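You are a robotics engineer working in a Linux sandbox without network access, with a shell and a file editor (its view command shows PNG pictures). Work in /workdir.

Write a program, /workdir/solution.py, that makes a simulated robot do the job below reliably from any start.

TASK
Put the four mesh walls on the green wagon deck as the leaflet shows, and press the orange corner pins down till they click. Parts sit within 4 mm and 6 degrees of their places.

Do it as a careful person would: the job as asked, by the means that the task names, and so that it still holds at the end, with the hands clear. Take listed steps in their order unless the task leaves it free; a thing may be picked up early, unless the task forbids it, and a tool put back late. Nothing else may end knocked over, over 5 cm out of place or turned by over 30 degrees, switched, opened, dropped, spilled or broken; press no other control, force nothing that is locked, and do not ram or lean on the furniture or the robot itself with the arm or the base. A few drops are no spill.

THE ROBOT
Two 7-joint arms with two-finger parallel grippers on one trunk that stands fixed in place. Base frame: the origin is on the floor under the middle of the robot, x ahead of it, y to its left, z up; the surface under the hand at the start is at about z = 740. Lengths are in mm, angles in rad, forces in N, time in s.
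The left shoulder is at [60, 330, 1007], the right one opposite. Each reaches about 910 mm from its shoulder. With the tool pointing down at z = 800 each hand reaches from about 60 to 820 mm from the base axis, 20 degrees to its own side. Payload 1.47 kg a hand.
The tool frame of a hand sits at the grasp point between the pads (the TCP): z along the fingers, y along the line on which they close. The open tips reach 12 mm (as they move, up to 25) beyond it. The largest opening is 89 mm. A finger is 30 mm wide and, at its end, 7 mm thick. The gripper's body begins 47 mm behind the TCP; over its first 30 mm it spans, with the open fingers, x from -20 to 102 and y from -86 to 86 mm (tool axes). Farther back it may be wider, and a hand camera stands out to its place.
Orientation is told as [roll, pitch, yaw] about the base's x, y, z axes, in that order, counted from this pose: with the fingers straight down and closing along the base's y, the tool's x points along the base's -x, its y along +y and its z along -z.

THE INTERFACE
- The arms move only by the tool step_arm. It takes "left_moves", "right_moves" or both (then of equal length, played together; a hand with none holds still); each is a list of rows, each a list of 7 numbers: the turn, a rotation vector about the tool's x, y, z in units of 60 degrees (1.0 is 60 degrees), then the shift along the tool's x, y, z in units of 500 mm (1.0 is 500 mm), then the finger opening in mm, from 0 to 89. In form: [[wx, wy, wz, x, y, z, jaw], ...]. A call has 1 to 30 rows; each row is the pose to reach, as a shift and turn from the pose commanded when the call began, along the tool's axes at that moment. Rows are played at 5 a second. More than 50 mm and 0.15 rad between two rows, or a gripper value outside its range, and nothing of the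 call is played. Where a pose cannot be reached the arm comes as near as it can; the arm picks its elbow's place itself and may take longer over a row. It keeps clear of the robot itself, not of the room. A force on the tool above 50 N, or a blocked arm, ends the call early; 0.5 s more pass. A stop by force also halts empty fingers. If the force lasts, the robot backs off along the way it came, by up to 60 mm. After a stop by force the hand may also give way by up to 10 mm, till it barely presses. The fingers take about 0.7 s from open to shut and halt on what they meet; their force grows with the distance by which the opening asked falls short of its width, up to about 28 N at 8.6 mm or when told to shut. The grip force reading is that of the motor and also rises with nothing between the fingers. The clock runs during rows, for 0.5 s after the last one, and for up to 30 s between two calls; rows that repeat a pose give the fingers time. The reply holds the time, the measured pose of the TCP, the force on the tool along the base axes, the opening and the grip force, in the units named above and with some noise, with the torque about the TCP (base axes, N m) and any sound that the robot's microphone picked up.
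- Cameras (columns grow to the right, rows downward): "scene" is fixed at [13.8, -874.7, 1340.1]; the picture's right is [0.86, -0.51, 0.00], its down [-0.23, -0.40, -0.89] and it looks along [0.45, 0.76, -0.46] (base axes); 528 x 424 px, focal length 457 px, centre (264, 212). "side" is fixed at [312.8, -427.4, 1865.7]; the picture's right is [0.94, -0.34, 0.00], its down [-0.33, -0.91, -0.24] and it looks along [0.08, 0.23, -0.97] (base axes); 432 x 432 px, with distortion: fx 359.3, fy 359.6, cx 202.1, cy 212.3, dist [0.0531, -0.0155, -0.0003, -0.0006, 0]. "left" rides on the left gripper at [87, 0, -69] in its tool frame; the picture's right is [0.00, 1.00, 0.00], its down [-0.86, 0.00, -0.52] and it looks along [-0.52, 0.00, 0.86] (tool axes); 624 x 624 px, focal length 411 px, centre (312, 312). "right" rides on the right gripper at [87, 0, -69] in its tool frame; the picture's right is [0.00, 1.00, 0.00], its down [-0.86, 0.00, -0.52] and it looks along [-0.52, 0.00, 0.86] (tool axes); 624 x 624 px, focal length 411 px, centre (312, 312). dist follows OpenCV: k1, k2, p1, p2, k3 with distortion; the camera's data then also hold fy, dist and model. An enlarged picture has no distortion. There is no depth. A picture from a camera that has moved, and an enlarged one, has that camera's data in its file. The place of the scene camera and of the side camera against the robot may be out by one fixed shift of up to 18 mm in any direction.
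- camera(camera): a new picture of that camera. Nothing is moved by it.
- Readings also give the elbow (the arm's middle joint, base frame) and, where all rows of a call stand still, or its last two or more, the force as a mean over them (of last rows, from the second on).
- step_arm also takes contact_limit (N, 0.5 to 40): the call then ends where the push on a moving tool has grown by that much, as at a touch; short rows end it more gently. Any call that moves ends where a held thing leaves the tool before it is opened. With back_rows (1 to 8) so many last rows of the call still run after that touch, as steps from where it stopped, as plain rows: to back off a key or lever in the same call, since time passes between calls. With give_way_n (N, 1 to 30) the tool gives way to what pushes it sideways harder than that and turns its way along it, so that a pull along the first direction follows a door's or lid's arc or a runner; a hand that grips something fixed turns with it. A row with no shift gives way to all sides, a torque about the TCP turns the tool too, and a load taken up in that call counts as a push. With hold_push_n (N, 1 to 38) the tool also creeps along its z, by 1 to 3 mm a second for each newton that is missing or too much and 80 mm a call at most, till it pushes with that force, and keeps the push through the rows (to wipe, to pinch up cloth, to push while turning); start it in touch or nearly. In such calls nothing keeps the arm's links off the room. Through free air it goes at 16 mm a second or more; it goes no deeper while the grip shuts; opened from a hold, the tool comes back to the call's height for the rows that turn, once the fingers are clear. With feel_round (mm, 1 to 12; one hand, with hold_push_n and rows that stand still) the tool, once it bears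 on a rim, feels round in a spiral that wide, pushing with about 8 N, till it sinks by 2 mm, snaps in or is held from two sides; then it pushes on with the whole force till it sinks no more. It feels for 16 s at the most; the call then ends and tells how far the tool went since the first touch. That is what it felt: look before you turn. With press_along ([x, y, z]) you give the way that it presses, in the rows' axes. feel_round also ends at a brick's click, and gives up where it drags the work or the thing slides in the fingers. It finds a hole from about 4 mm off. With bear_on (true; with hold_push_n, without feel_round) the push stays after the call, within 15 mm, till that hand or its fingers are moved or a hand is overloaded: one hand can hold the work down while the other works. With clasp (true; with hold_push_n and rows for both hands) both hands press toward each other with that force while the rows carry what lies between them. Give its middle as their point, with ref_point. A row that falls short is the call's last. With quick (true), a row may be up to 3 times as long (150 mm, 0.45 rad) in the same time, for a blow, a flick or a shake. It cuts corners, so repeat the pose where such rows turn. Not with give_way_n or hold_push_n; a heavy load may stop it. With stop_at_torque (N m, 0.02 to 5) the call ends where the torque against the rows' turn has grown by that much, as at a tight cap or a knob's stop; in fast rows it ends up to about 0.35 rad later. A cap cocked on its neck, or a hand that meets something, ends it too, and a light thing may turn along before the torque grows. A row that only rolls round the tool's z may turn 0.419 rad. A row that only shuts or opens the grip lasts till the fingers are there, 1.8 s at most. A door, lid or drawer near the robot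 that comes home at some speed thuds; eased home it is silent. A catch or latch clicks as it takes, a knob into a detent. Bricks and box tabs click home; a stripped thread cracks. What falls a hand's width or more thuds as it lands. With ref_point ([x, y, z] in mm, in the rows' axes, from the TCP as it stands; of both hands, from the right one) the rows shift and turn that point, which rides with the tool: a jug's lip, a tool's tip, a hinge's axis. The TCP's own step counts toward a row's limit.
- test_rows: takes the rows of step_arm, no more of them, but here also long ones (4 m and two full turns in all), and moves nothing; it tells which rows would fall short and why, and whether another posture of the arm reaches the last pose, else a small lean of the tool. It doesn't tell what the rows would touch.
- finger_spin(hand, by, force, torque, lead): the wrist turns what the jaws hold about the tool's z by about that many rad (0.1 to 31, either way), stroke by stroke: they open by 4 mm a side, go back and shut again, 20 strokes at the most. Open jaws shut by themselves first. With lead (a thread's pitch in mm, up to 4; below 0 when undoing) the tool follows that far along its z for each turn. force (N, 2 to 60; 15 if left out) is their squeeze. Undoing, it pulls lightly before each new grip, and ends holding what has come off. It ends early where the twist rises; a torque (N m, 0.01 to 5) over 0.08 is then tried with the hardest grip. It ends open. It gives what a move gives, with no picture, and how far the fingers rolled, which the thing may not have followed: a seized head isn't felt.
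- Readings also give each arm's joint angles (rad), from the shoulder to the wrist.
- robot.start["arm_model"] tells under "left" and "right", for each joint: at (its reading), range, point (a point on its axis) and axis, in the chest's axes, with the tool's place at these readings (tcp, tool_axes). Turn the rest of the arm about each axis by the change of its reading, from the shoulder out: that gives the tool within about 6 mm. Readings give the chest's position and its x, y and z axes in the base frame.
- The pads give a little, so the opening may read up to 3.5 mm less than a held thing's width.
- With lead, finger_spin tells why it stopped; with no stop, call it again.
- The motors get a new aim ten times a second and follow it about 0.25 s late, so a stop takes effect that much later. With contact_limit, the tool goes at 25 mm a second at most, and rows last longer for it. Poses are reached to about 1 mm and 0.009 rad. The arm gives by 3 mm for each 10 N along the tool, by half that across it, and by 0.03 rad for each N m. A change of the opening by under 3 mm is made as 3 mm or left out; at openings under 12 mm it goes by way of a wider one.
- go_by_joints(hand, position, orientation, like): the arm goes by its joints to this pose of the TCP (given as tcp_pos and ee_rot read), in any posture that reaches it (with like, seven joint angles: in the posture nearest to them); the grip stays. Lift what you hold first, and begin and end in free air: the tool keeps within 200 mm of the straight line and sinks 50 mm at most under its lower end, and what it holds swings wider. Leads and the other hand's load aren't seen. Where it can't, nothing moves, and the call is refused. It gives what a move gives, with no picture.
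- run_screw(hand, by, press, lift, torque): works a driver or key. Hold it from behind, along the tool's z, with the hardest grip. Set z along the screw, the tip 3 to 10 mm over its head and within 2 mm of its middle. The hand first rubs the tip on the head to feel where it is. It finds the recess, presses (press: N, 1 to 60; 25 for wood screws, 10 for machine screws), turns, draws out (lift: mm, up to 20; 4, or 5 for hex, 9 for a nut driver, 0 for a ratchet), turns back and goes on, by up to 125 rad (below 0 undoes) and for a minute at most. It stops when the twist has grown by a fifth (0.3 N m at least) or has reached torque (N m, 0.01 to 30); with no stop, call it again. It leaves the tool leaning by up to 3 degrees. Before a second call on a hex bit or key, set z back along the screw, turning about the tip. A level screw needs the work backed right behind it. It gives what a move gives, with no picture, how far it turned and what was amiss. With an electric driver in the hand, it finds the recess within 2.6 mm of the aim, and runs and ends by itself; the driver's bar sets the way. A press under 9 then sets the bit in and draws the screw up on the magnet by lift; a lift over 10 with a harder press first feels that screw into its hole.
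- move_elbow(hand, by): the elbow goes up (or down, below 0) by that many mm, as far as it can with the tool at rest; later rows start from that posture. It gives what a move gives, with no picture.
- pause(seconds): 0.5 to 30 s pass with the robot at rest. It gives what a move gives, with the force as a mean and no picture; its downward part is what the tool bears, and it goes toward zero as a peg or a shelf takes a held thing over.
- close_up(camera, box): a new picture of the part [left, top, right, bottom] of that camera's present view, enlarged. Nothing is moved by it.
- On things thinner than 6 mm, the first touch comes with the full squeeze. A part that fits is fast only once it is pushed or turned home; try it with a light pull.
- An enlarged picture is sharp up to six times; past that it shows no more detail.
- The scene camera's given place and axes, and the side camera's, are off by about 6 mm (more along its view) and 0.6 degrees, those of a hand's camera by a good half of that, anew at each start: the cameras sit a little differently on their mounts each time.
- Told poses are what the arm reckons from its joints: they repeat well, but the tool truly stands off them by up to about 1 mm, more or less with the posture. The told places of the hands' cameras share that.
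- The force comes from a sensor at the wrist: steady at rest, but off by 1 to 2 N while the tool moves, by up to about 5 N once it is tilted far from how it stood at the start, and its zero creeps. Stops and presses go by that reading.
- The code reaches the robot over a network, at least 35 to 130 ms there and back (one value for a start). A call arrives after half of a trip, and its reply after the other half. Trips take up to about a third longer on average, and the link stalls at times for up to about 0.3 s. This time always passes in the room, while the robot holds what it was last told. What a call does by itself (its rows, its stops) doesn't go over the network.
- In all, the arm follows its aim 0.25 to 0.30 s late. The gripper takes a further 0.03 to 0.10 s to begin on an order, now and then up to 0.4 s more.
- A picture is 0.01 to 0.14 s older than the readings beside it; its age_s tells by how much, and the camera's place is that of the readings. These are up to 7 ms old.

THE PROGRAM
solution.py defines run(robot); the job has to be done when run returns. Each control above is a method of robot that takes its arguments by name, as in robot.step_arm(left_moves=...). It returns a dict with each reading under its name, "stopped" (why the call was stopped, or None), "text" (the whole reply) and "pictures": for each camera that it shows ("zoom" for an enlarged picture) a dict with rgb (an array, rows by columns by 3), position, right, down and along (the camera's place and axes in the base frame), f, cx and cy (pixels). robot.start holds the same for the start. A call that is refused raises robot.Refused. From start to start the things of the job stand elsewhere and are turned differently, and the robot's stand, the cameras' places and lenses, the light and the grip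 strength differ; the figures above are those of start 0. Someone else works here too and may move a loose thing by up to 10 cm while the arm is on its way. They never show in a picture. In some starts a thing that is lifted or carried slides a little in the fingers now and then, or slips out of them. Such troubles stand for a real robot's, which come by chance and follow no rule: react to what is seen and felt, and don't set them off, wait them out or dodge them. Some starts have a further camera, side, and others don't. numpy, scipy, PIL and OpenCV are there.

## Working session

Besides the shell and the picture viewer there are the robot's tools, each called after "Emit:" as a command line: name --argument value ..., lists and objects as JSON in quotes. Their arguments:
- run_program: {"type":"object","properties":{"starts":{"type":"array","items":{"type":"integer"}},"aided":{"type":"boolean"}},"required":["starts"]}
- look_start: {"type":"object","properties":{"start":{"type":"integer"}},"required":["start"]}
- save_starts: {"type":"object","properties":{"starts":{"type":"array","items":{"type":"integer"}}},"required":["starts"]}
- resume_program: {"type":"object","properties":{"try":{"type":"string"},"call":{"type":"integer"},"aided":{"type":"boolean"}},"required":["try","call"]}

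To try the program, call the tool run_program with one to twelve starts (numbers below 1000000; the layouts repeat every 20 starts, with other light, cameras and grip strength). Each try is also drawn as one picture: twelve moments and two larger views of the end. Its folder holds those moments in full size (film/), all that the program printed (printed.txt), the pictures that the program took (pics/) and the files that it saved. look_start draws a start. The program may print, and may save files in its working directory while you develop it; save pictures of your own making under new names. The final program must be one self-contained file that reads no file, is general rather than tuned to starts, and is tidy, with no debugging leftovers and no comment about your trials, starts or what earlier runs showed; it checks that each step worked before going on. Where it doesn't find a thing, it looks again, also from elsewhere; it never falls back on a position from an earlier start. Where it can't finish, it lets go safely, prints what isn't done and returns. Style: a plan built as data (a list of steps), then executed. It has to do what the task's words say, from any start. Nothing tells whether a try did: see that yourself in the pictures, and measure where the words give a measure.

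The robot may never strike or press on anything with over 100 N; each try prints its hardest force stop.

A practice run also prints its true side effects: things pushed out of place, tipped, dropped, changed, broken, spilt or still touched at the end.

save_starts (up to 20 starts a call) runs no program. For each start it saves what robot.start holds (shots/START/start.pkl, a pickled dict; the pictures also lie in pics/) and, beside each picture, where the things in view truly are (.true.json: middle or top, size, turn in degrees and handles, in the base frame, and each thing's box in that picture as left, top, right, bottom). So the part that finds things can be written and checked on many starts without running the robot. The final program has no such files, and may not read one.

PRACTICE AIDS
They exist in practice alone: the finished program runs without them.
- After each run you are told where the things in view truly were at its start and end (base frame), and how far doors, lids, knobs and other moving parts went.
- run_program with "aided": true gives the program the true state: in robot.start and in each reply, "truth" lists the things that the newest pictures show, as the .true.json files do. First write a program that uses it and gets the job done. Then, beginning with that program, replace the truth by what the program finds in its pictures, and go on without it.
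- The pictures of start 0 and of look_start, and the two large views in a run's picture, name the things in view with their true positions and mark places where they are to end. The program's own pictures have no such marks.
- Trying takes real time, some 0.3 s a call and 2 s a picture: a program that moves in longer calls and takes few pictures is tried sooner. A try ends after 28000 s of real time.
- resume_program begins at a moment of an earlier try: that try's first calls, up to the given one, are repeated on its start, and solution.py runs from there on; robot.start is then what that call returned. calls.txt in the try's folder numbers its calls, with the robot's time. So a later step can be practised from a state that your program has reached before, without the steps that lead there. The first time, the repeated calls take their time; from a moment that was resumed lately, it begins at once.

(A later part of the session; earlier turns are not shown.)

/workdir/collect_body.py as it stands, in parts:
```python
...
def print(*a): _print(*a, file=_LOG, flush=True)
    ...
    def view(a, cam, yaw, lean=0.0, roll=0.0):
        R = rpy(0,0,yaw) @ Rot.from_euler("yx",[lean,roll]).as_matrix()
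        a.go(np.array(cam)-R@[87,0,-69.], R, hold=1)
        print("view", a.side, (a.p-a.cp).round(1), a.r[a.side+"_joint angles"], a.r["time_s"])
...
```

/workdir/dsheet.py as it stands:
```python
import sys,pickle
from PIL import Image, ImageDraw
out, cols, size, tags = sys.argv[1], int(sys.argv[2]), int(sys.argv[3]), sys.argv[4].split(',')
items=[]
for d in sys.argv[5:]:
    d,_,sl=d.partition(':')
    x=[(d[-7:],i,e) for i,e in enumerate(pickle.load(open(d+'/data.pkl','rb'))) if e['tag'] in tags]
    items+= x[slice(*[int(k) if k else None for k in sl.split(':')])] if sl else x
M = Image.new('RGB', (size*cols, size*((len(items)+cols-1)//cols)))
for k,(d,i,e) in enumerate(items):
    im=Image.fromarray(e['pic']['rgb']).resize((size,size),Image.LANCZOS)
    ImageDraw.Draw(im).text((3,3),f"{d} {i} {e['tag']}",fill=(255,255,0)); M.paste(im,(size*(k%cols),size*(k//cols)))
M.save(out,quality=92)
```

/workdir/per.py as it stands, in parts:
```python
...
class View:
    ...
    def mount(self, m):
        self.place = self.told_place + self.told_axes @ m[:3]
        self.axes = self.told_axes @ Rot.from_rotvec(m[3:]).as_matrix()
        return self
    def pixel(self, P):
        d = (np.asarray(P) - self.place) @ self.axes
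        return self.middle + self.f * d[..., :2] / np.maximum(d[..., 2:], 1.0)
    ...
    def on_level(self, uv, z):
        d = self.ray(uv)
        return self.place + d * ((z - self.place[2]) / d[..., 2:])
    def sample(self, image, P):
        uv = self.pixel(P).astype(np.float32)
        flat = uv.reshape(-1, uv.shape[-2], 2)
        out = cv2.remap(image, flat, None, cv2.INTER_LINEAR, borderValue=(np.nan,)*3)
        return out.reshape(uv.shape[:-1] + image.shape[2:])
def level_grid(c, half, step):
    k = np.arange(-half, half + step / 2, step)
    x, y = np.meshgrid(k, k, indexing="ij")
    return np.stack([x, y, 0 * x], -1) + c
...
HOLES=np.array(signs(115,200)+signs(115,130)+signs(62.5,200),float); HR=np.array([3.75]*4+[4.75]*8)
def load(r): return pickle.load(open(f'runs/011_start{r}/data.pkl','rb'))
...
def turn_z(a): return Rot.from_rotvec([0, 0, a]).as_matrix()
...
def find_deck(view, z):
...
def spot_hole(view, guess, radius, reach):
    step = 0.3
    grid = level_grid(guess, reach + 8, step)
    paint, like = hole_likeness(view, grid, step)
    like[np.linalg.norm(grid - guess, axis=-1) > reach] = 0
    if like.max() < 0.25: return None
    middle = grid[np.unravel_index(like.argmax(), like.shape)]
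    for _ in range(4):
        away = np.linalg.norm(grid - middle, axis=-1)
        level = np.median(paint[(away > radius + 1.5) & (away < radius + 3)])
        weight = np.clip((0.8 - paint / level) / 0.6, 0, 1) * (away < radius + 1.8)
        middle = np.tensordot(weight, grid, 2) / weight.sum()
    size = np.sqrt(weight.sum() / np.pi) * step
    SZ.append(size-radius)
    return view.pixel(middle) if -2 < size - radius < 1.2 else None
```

```bash
cd /workdir && sed -i 's/-2 < size - radius < 1.2/-2.6 < size - radius < 0.8/' per.py && cat >> per.py <<'E'
def calib(d, side):
    V=[View(e['pic']) for e in d if e['tag']=='survey' and e['side']==side]
    (vt,mid,yaw),n=find_deck(V[4],772); obs=[]
    for v in V:
        for k,h in enumerate(HOLES):
            uv=spot_hole(v,mid+turn_z(yaw)@h,HR[k],12)
            if uv is not None: obs.append((v,k,uv))
    S=np.array([1,1,1,.002,.002,.002])
    def res(x):
        for v in V: v.mount(x[:6]*S)
        H=HOLES@turn_z(x[9]*.002).T+x[6:9]
        return np.r_[np.concatenate([(v.pixel(H[k])-uv)/0.5 for v,k,uv in obs]), x[:6]/3.5]
    s=least_squares(res,np.r_[np.zeros(6),mid,yaw/.002],loss='soft_l1')
    return s.x[:6]*S, s.x[6:9], s.x[9]*.002
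import os
def data(r):
    d=load(r); fn=f'v/cal{r}.pkl'
    if not os.path.exists(fn): pickle.dump({s:calib(d,s) for s in ('left','right')},open(fn,'wb'))
    C=pickle.load(open(fn,'rb'))
    for e in d[1:]: e['v']=View(e['pic'],C[e['side']][0]); e['deck']=C[e['side']][1]
    return d
E
cat > t1.py <<'E'
from per import *
from PIL import Image
rows=[]
for r in (14,29,31,18):
    d=data(r); D=d[0]['D']; ims=[]
    for e in d:
        if e['tag'] in ('eye_s','eye_l','eye_c'):
            v=e['v']; z={'eye_s':848,'eye_l':870,'eye_c':872}[e['tag']]
            c=v.on_level(np.array([312.,312]),z)
            ims.append(np.nan_to_num(v.sample(v.rgb,level_grid(c,22,0.2))))
    ims+=[0*ims[0]]*(12-len(ims))
    rows+= [np.hstack(ims[:6]),np.hstack(ims[6:])]
Image.fromarray(np.clip(np.vstack(rows)*1.3,0,255).astype(np.uint8)).save('v/a.jpg',quality=92)
E
python3 t1.py
```

```text
(no output)
```

View /workdir/v/a.jpg

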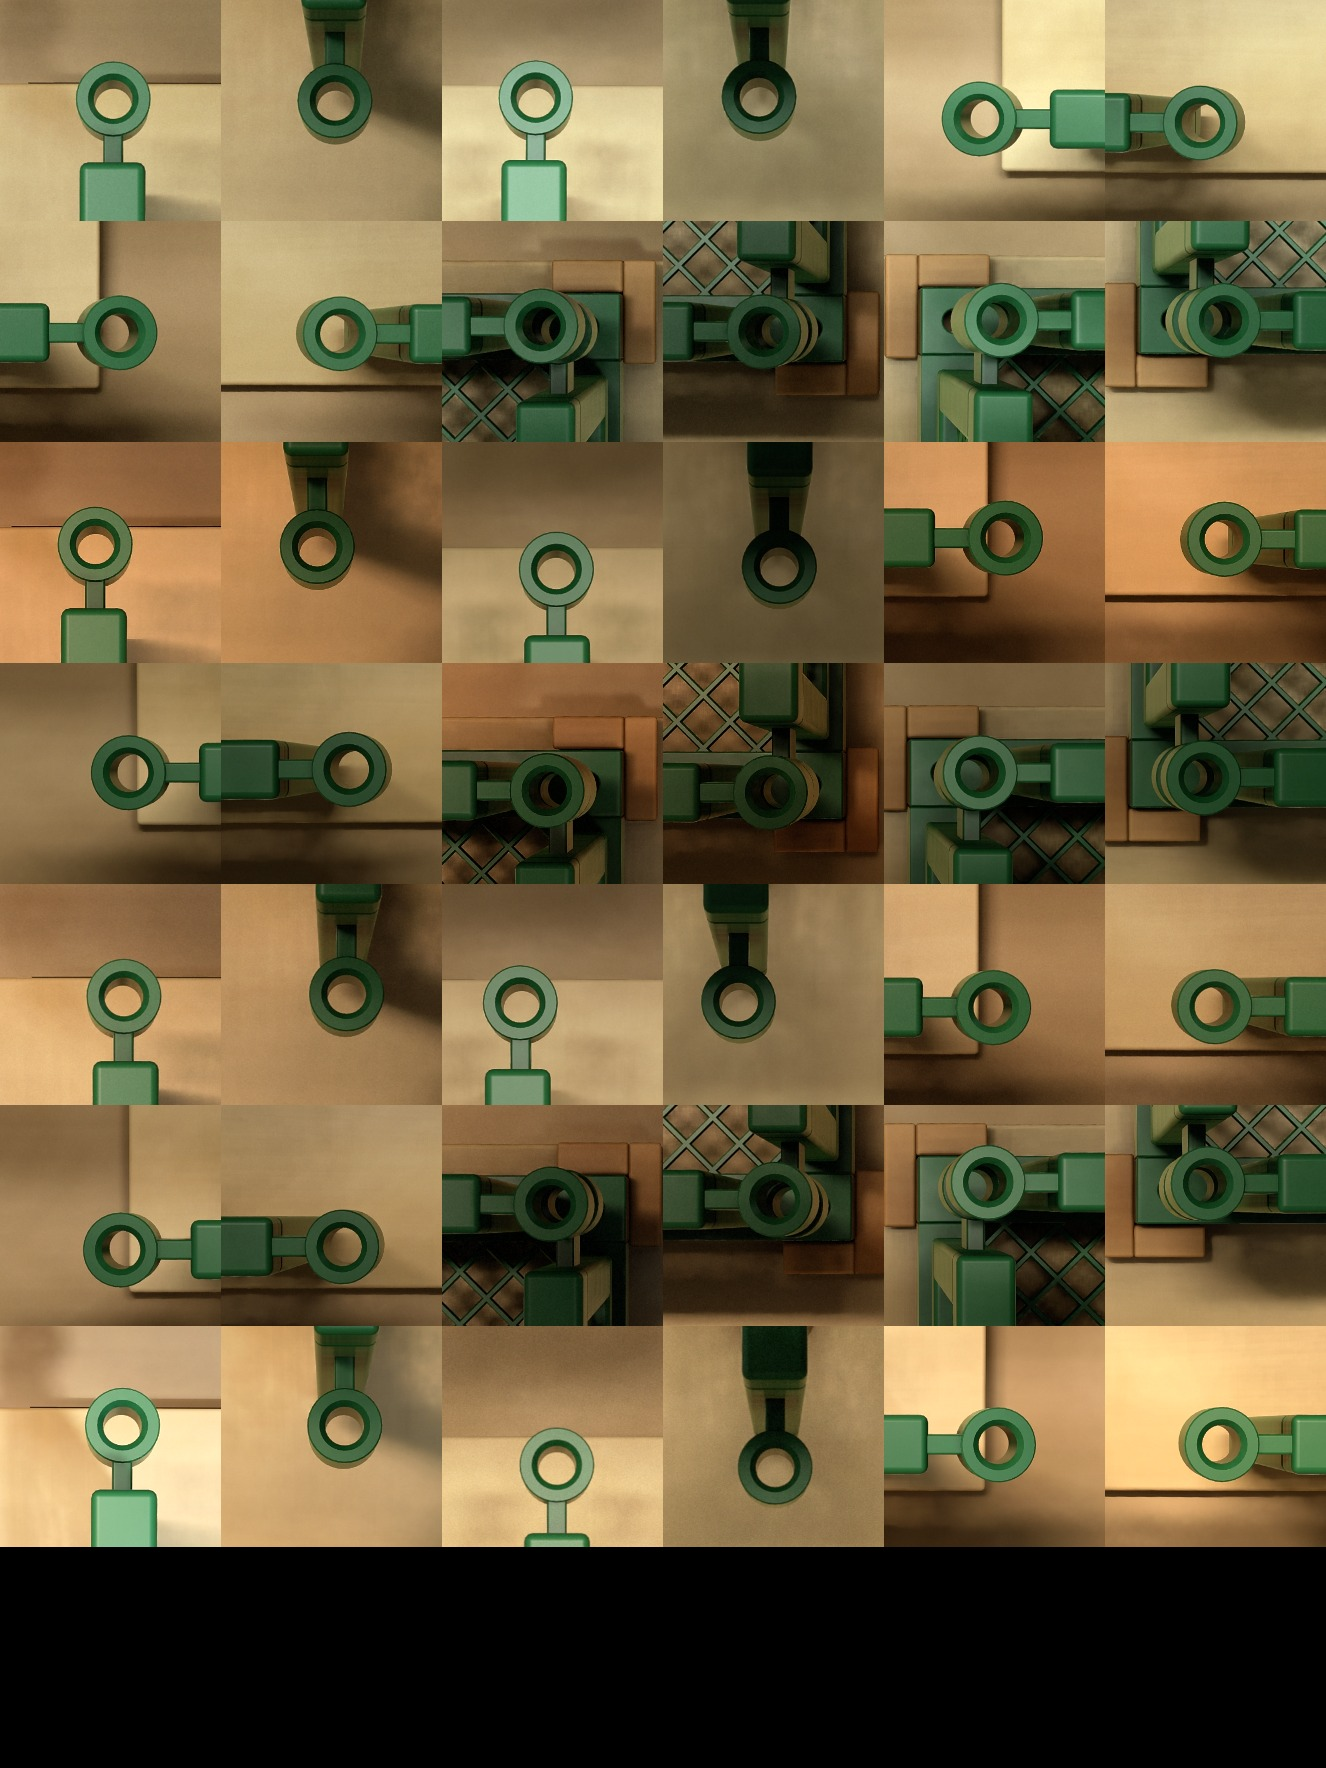

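```bash
cd /workdir && cat >> per.py <<'E'
def spot_rings(view, guess, radii, reach, scales=(0.88, 0.91, 0.94, 0.97, 1, 1.03, 1.06, 1.09, 1.12), step=0.25):
    """Pixel of the middle of concentric level circles near guess, and how fully their edges show."""
    grid = level_grid(guess, reach + 1.2 * max(radii) + 2, step)
    shade = cv2.GaussianBlur(np.log(np.nan_to_num(view.sample(view.rgb, grid)) + 12), (0, 0), 0.3 / step)
    slope = (np.gradient(shade, axis=0) + 1j * np.gradient(shade, axis=1)) / step
    edge = (slope ** 2).sum(-1)
    edge /= np.abs(edge) + 0.2 ** 2
    offset = level_grid(np.zeros(3), np.ceil(1.2 * max(radii) + 1), step) @ [1, 1j, 0]
    best = (0,)
    for scale in scales:
        ring = sum(np.exp(-0.5 * ((abs(offset) - scale * r) / 0.25) ** 2) / r for r in radii)
        kernel = ring * np.exp(-2j * np.angle(offset)) / ring.sum()
        from scipy.signal import fftconvolve
        score = fftconvolve(edge, kernel, "same").real * (np.linalg.norm(grid - guess, axis=-1) < reach)
        if score.max() > best[0]:
            top = np.maximum(score - 0.85 * score.max(), 0)
            top *= np.linalg.norm(grid - grid[np.unravel_index(score.argmax(), score.shape)], axis=-1) < 1
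            best = (score.max(), np.tensordot(top, grid, 2) / top.sum(), scale, score, grid)
    return best
E
cat > t1.py <<'E'
from per import *
import time
for r in (14,29,31,18,1,6):
    d=data(r); D=d[0]['D']
    for e in d:
        if e['tag'] in ('eye_s','eye_l','eye_c'):
            v=e['v']; z={'eye_s':848,'eye_l':870,'eye_c':872}[e['tag']]
            c=v.on_level(np.array([312.,312]),z); t=time.time()
            sc,p,s,S,g=spot_rings(v,c,(5,7.4),25,scales=np.arange(.88,1.13,.02))
            second=S[np.linalg.norm(g-p,axis=-1)>4].max()
            print(r,e['side'][0],e['tag'],'%.2f second %.2f scale %.2f'%(sc,second,s),p-e['deck'],'%.2f'%(time.time()-t))
E
python3 t1.py
cat > t3.py <<'E'
from per import *
from PIL import Image
ims=[]
for r in (14,29,31,18,1,6):
    d=data(r); D=d[0]['D']
    g=level_grid(D+[0,0,92],500,2)[100:420]
    V=[e['v'] for e in d if e['tag']=='survey']
    uu,vv=np.meshgrid(np.arange(624),np.arange(624))
    fing=(vv>375)&(abs(uu-312)>135)
    out=[]
    for ch,dz in (('green',0),('orange',10)):
        S=np.array([v.sample(np.where(fing,np.nan,getattr(v,ch)).astype(np.float32),g+[0,0,dz]) for v in V])
        n=np.isfinite(S).sum(0)
        out.append(np.where(n>=2,np.nan_to_num(S,nan=1).min(0),0))
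    ims.append(np.stack([out[1]*255,out[0]*255,np.minimum(n,6)*20],-1)[::-1,::-1])
Image.fromarray(np.vstack([np.hstack(ims[:3]),np.hstack(ims[3:])]).astype(np.uint8)).save('v/a.jpg',quality=92)
E
python3 t3.py
```

```text
14 l eye_s 0.89 second 0.27 scale 1.00 [-120.13  285.17   76.3 ] 0.48
14 l eye_s 0.88 second 0.29 scale 1.00 [110.05 284.92  76.3 ] 0.13
14 r eye_s 0.90 second 0.29 scale 0.98 [-120.2  -285.33   76.34] 0.14
14 r eye_s 0.76 second 0.24 scale 1.00 [ 109.89 -284.8    76.34] 0.14
14 r eye_l 0.90 second 0.26 scale 1.00 [ 177.09 -418.41   98.34] 0.14
14 r eye_l 0.88 second 0.30 scale 1.00 [177.31 -18.6   98.34] 0.14
14 l eye_l 0.85 second 0.26 scale 1.00 [176.99 420.77  98.3 ] 0.13
14 l eye_l 0.88 second 0.35 scale 1.00 [177.38  20.47  98.3 ] 0.12
14 l eye_c 0.88 second 0.44 scale 0.98 [-115.41  199.47  100.3 ] 0.13
14 l eye_c 0.80 second 0.34 scale 0.98 [115.79 199.67 100.3 ] 0.13
14 r eye_c 0.88 second 0.32 scale 0.98 [-116.14 -199.73  100.34] 0.14
14 r eye_c 0.83 second 0.42 scale 0.98 [ 114.05 -199.94  100.34] 0.12
29 l eye_s 0.89 second 0.27 scale 0.98 [-120.6   284.7    76.02] 0.10
29 l eye_s 0.88 second 0.34 scale 1.00 [109.89 284.89  76.02] 0.10
29 r eye_s 0.91 second 0.31 scale 1.00 [-119.69 -285.25   75.58] 0.10
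29 r eye_s 0.75 second 0.26 scale 1.00 [ 110.62 -284.99   75.58] 0.10
29 l eye_l 0.87 second 0.26 scale 1.00 [176.2  420.21  98.02] 0.10
29 l eye_l 0.89 second 0.36 scale 1.00 [176.56  20.02  98.02] 0.09
29 r eye_l 0.90 second 0.32 scale 1.02 [ 177.33 -419.79   97.58] 0.10
29 r eye_l 0.91 second 0.28 scale 1.00 [176.68 -19.72  97.58] 0.09
29 l eye_c 0.87 second 0.36 scale 0.98 [-115.1   200.73  100.02] 0.09
29 l eye_c 0.83 second 0.31 scale 1.00 [115.46 200.88 100.02] 0.09
29 r eye_c 0.92 second 0.34 scale 0.96 [-115.37 -200.55   99.58] 0.09
29 r eye_c 0.86 second 0.38 scale 0.98 [ 115.67 -199.98   99.58] 0.09
31 l eye_s 0.89 second 0.27 scale 1.00 [-119.92  285.19   75.45] 0.10
31 l eye_s 0.86 second 0.31 scale 1.00 [110.54 285.04  75.45] 0.10
31 r eye_s 0.90 second 0.29 scale 1.00 [-119.77 -284.81   76.59] 0.10
31 r eye_s 0.78 second 0.28 scale 1.00 [ 110.54 -284.66   76.59] 0.10
31 l eye_l 0.86 second 0.33 scale 1.00 [177.18 420.12  97.45] 0.10
31 l eye_l 0.88 second 0.32 scale 1.00 [177.03  19.76  97.45] 0.09
31 r eye_l 0.90 second 0.36 scale 1.00 [ 177.1  -419.52   98.59] 0.10
31 r eye_l 0.89 second 0.29 scale 1.00 [176.71 -19.45  98.59] 0.10
31 l eye_c 0.85 second 0.34 scale 1.00 [-114.43  199.48   99.45] 0.09
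31 l eye_c 0.82 second 0.41 scale 1.00 [114.6  200.17  99.45] 0.10
31 r eye_c 0.91 second 0.37 scale 0.96 [-114.73 -199.81  100.59] 0.09
31 r eye_c 0.84 second 0.40 scale 0.98 [ 115.57 -200.09  100.59] 0.09
18 l eye_s 0.87 second 0.26 scale 1.00 [-120.64  284.6    75.78] 0.10
18 l eye_s 0.89 second 0.28 scale 1.02 [109.54 284.86  75.78] 0.11
18 r eye_s 0.89 second 0.35 scale 1.00 [-120.04 -284.94   76.26] 0.10
18 r eye_s 0.81 second 0.29 scale 1.00 [ 110.33 -284.83   76.26] 0.11
18 l eye_l 0.89 second 0.27 scale 1.00 [176.86 419.85  97.78] 0.11
18 l eye_l 0.89 second 0.31 scale 1.00 [177.28  20.19  97.78] 0.10
1 l eye_s 0.89 second 0.29 scale 1.00 [-120.27  285.21   76.63] 0.10
1 l eye_s 0.89 second 0.30 scale 1.02 [109.8  285.36  76.63] 0.10
6 l eye_s 0.87 second 0.27 scale 0.98 [-119.56  285.64   75.97] 0.09
6 l eye_s 0.88 second 0.28 scale 1.00 [110.55 284.88  75.97] 0.10
```

View /workdir/v/a.jpg

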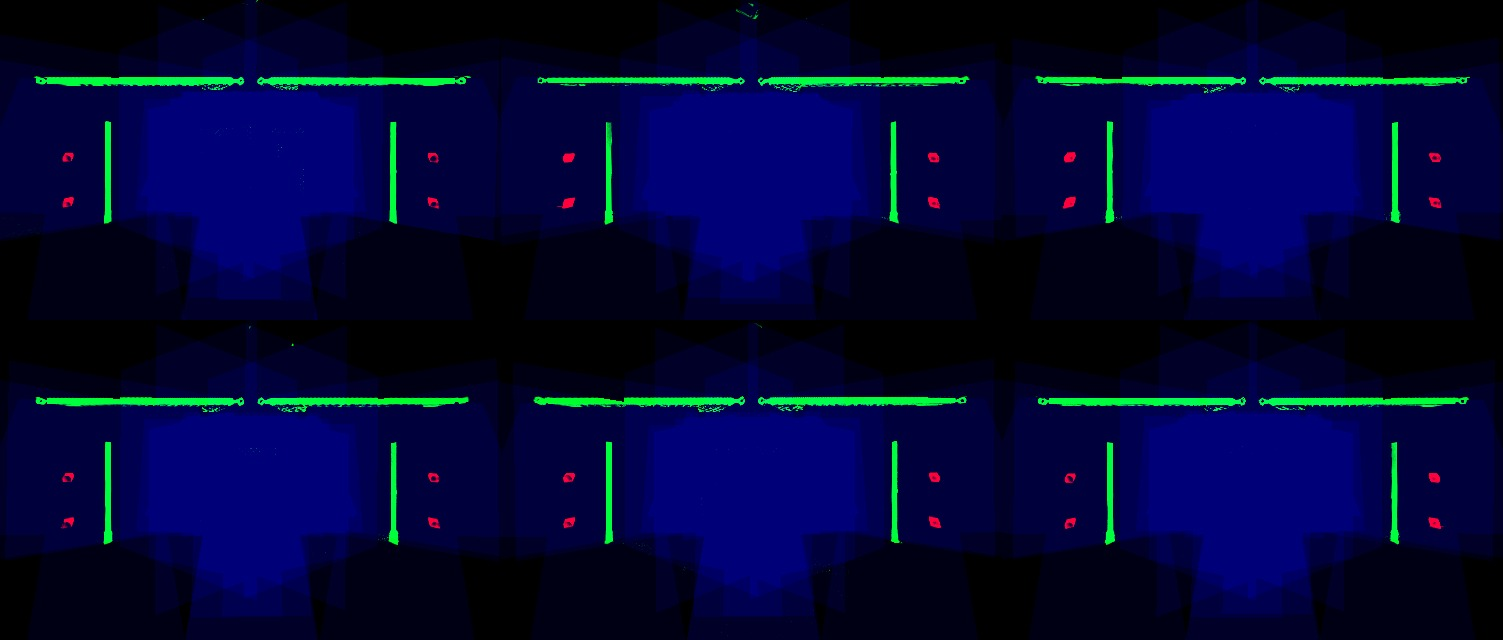

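```bash
cd /workdir
cat > t1.py <<'E'
from per import *
from PIL import Image
rows=[]
for r in (14,29,31):
    d=data(r); D=d[0]['D']; ims=[]
    for e in d:
        if e['tag'] in ('head',):
            v=e['v']; c=v.on_level(np.array([312.,312]),872)
            a=np.nan_to_num(v.sample(v.rgb,level_grid(c,22,0.2)))
            o=(a[...,0]-a[...,1])/(a[...,0]+10); o2=(a[...,0]-2*a[...,1]+a[...,2])/(a[...,0]+10)
            ims+=[a,np.repeat((o2*300+60)[...,None],3,2)]
    rows+= [np.hstack(ims)]
Image.fromarray(np.clip(np.vstack(rows),0,255).astype(np.uint8)).save('v/a.jpg',quality=92)
E
python3 t1.py; python3 dsheet.py v/b.jpg 4 480 pin_low,pin_tip runs/011_start14:0:4 runs/011_start29:2:6 runs/011_start31:4:8
```

```text
(no output)
```

View /workdir/v/a.jpg

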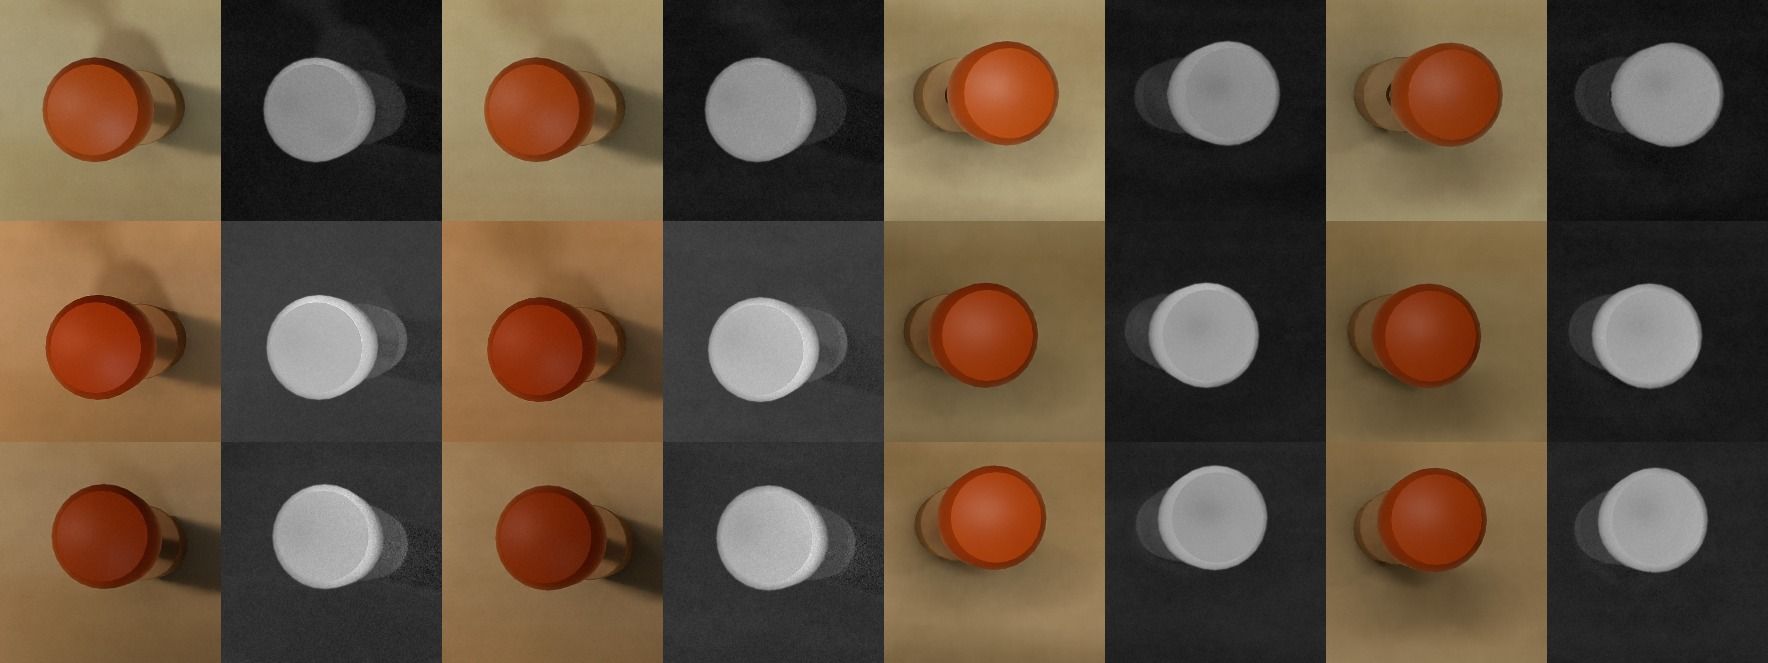

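View /workdir/v/b.jpg

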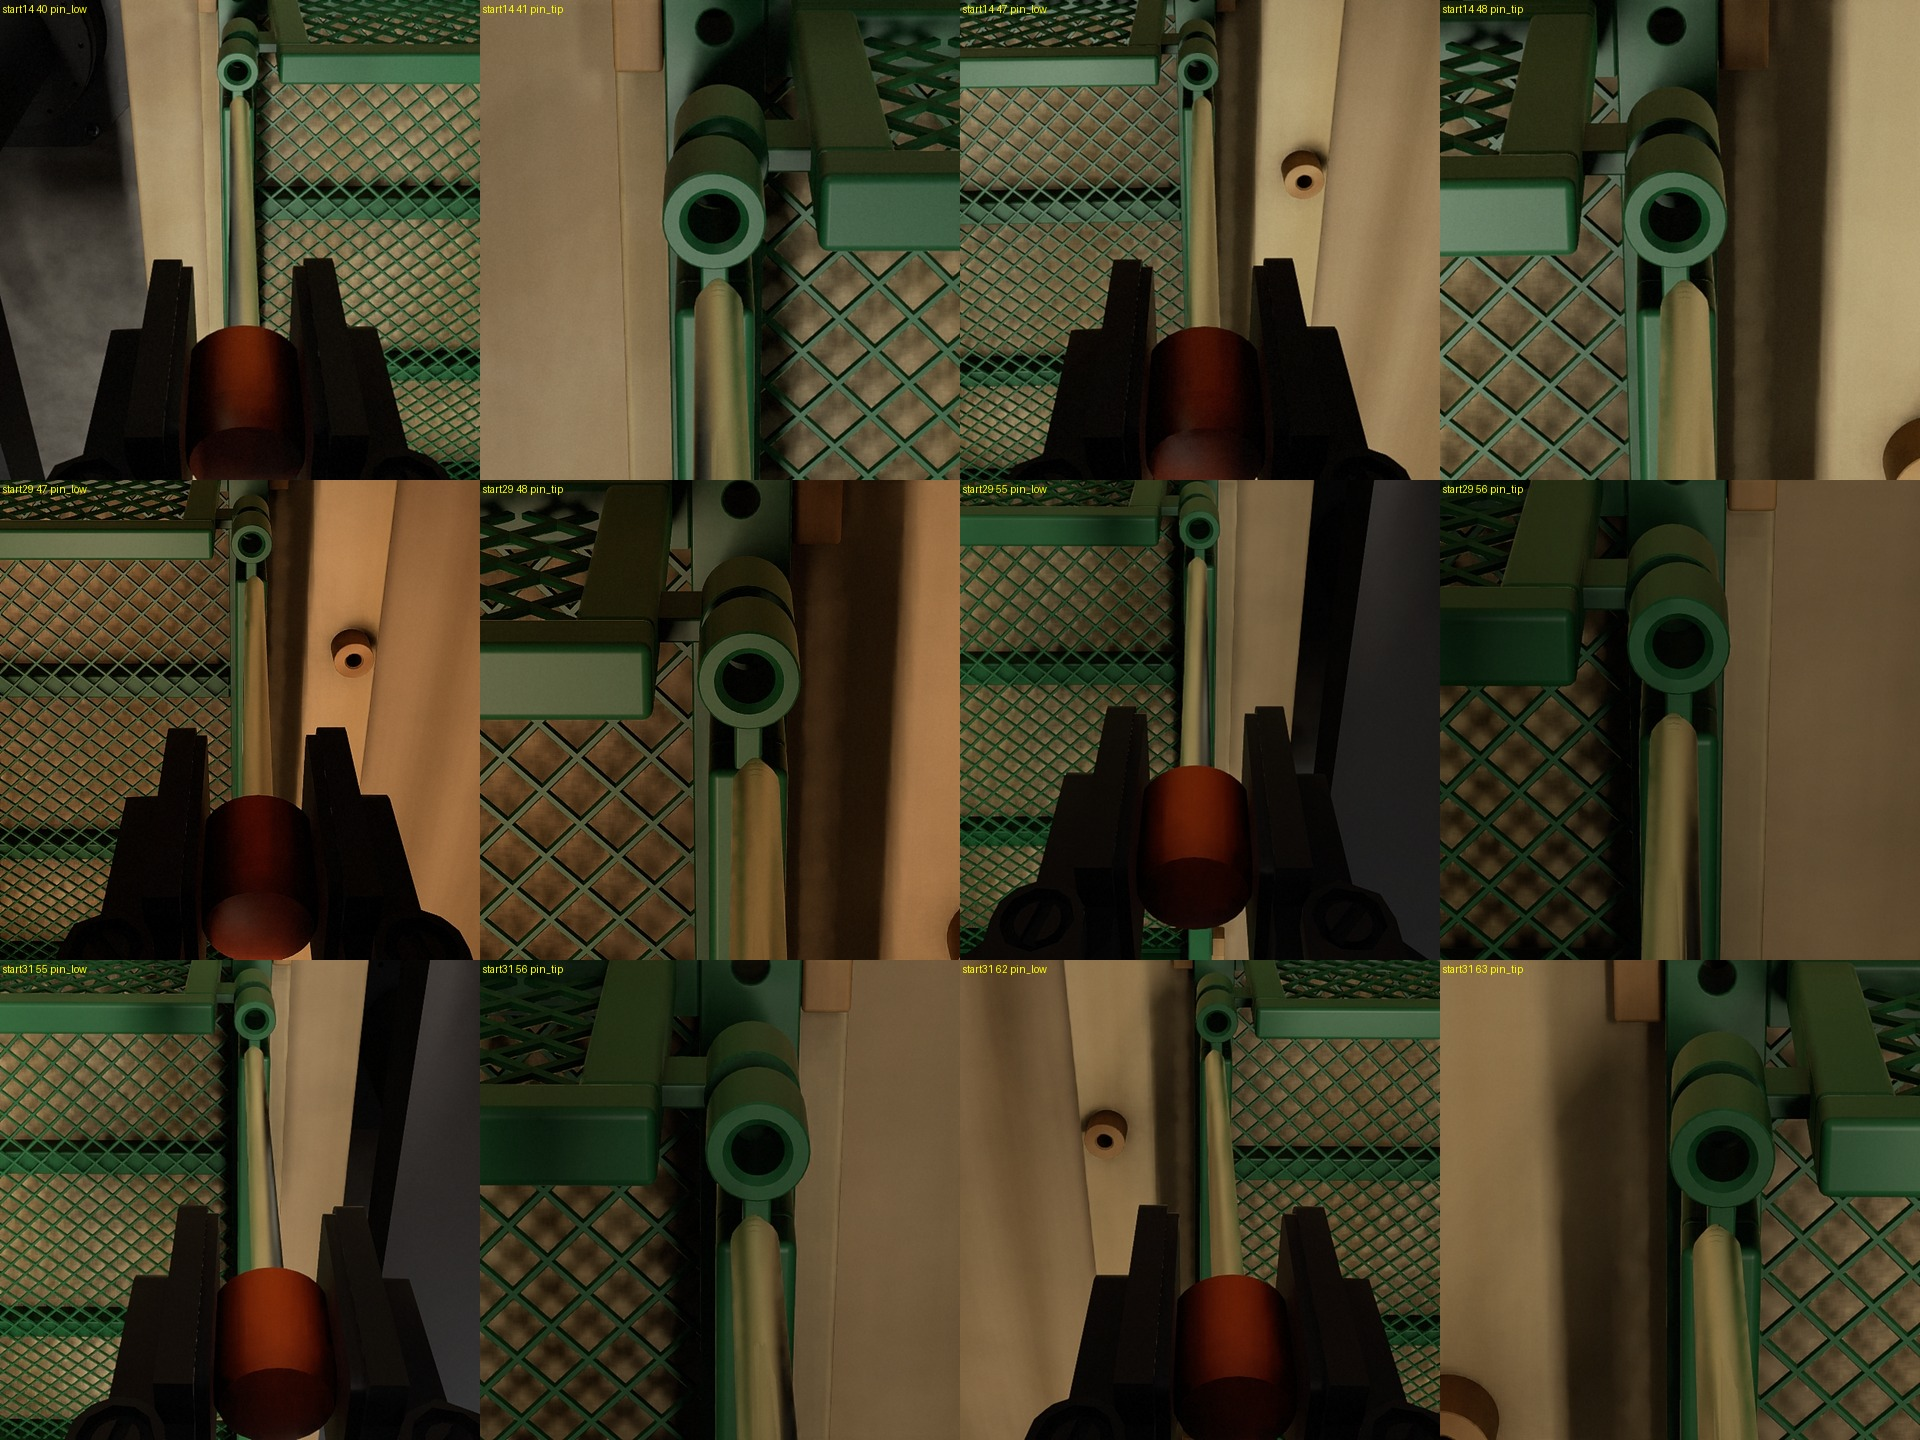

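```bash
cd /workdir && cat > t1.py <<'E'
from per import *
from PIL import Image
rows=[]
for r in (14,29,31):
    d=data(r); D=d[0]['D']; ims=[]
    for e in d:
        if e['tag'] in ('pin_tip',):
            v=e['v']; u,w=v.pixel(e['tcp']+e['R']@[0,0,126]).astype(int)
            a=cv2.resize(v.rgb[w-60:w+100,u-80:u+80],(400,400),interpolation=cv2.INTER_CUBIC)
            a=255*(np.clip(a,0,255)/255)**.7
            cv2.circle(a,(200,150),3,(255,0,0),-1)
            ims+=[a]
            pins=[t for t in e['truth'] if t['name']=='corner pin' and np.linalg.norm(np.array(t['centre'])-e['tcp'])<100]
            print(r,[(e['R'].T@(np.array(t['centre'])-e['tcp']),t['tilt'],t['size'],np.array(t['foot_top_z'])-e['tcp'][2]) for t in pins])
    rows+= [np.hstack(ims)]
Image.fromarray(np.clip(np.vstack(rows),0,255).astype(np.uint8)).save('v/a.jpg',quality=92)
E
python3 t1.py; python3 dsheet.py v/b.jpg 4 480 bar_high,bar_low,bar_in runs/011_start14:0:4 runs/011_start29:5:9 runs/011_start31:8:12
```

```text
14 [(array([ 1.78,  0.31, 57.1 ]), 0, [20.0, 20.0, 134.0], array([-124.1,    9.9]))]
14 [(array([ 1.33, -0.2 , 57.6 ]), 1, [20.0, 20.0, 134.0], array([-124.6,    9.4]))]
14 [(array([-1.87, -1.54, 58.59]), 0, [20.0, 20.0, 134.0], array([-125.6,    8.4]))]
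14 [(array([-0.71, -0.59, 57.4 ]), 0, [20.0, 20.0, 134.0], array([-124.4,    8.6]))]
29 [(array([-0.79,  0.6 , 57.11]), 1, [20.0, 20.0, 134.0], array([-124.1,    9.9]))]
29 [(array([-0.3 , -0.09, 58.2 ]), 1, [20.0, 20.0, 134.0], array([-124.2,    8.8]))]
29 [(array([ 0.72,  0.2 , 57.8 ]), 0, [20.0, 20.0, 134.0], array([-124.8,    9.2]))]
29 [(array([-0.1, -0.1, 59.3]), 0, [20.0, 20.0, 134.0], array([-126.3,    7.7]))]
31 [(array([-0.01,  0.8 , 59.5 ]), 1, [20.0, 20.0, 134.0], array([-126.5,    7.5]))]
31 [(array([ 0.52,  0.58, 58.21]), 1, [20.0, 20.0, 134.0], array([-125.2,    8.8]))]
31 [(array([ 1.17, -0.72, 58.6 ]), 1, [20.0, 20.0, 134.0], array([-125.6,    8.4]))]
31 [(array([ 0.41, -0.99, 57.1 ]), 1, [20.0, 20.0, 134.0], array([-124.1,    8.9]))]
```

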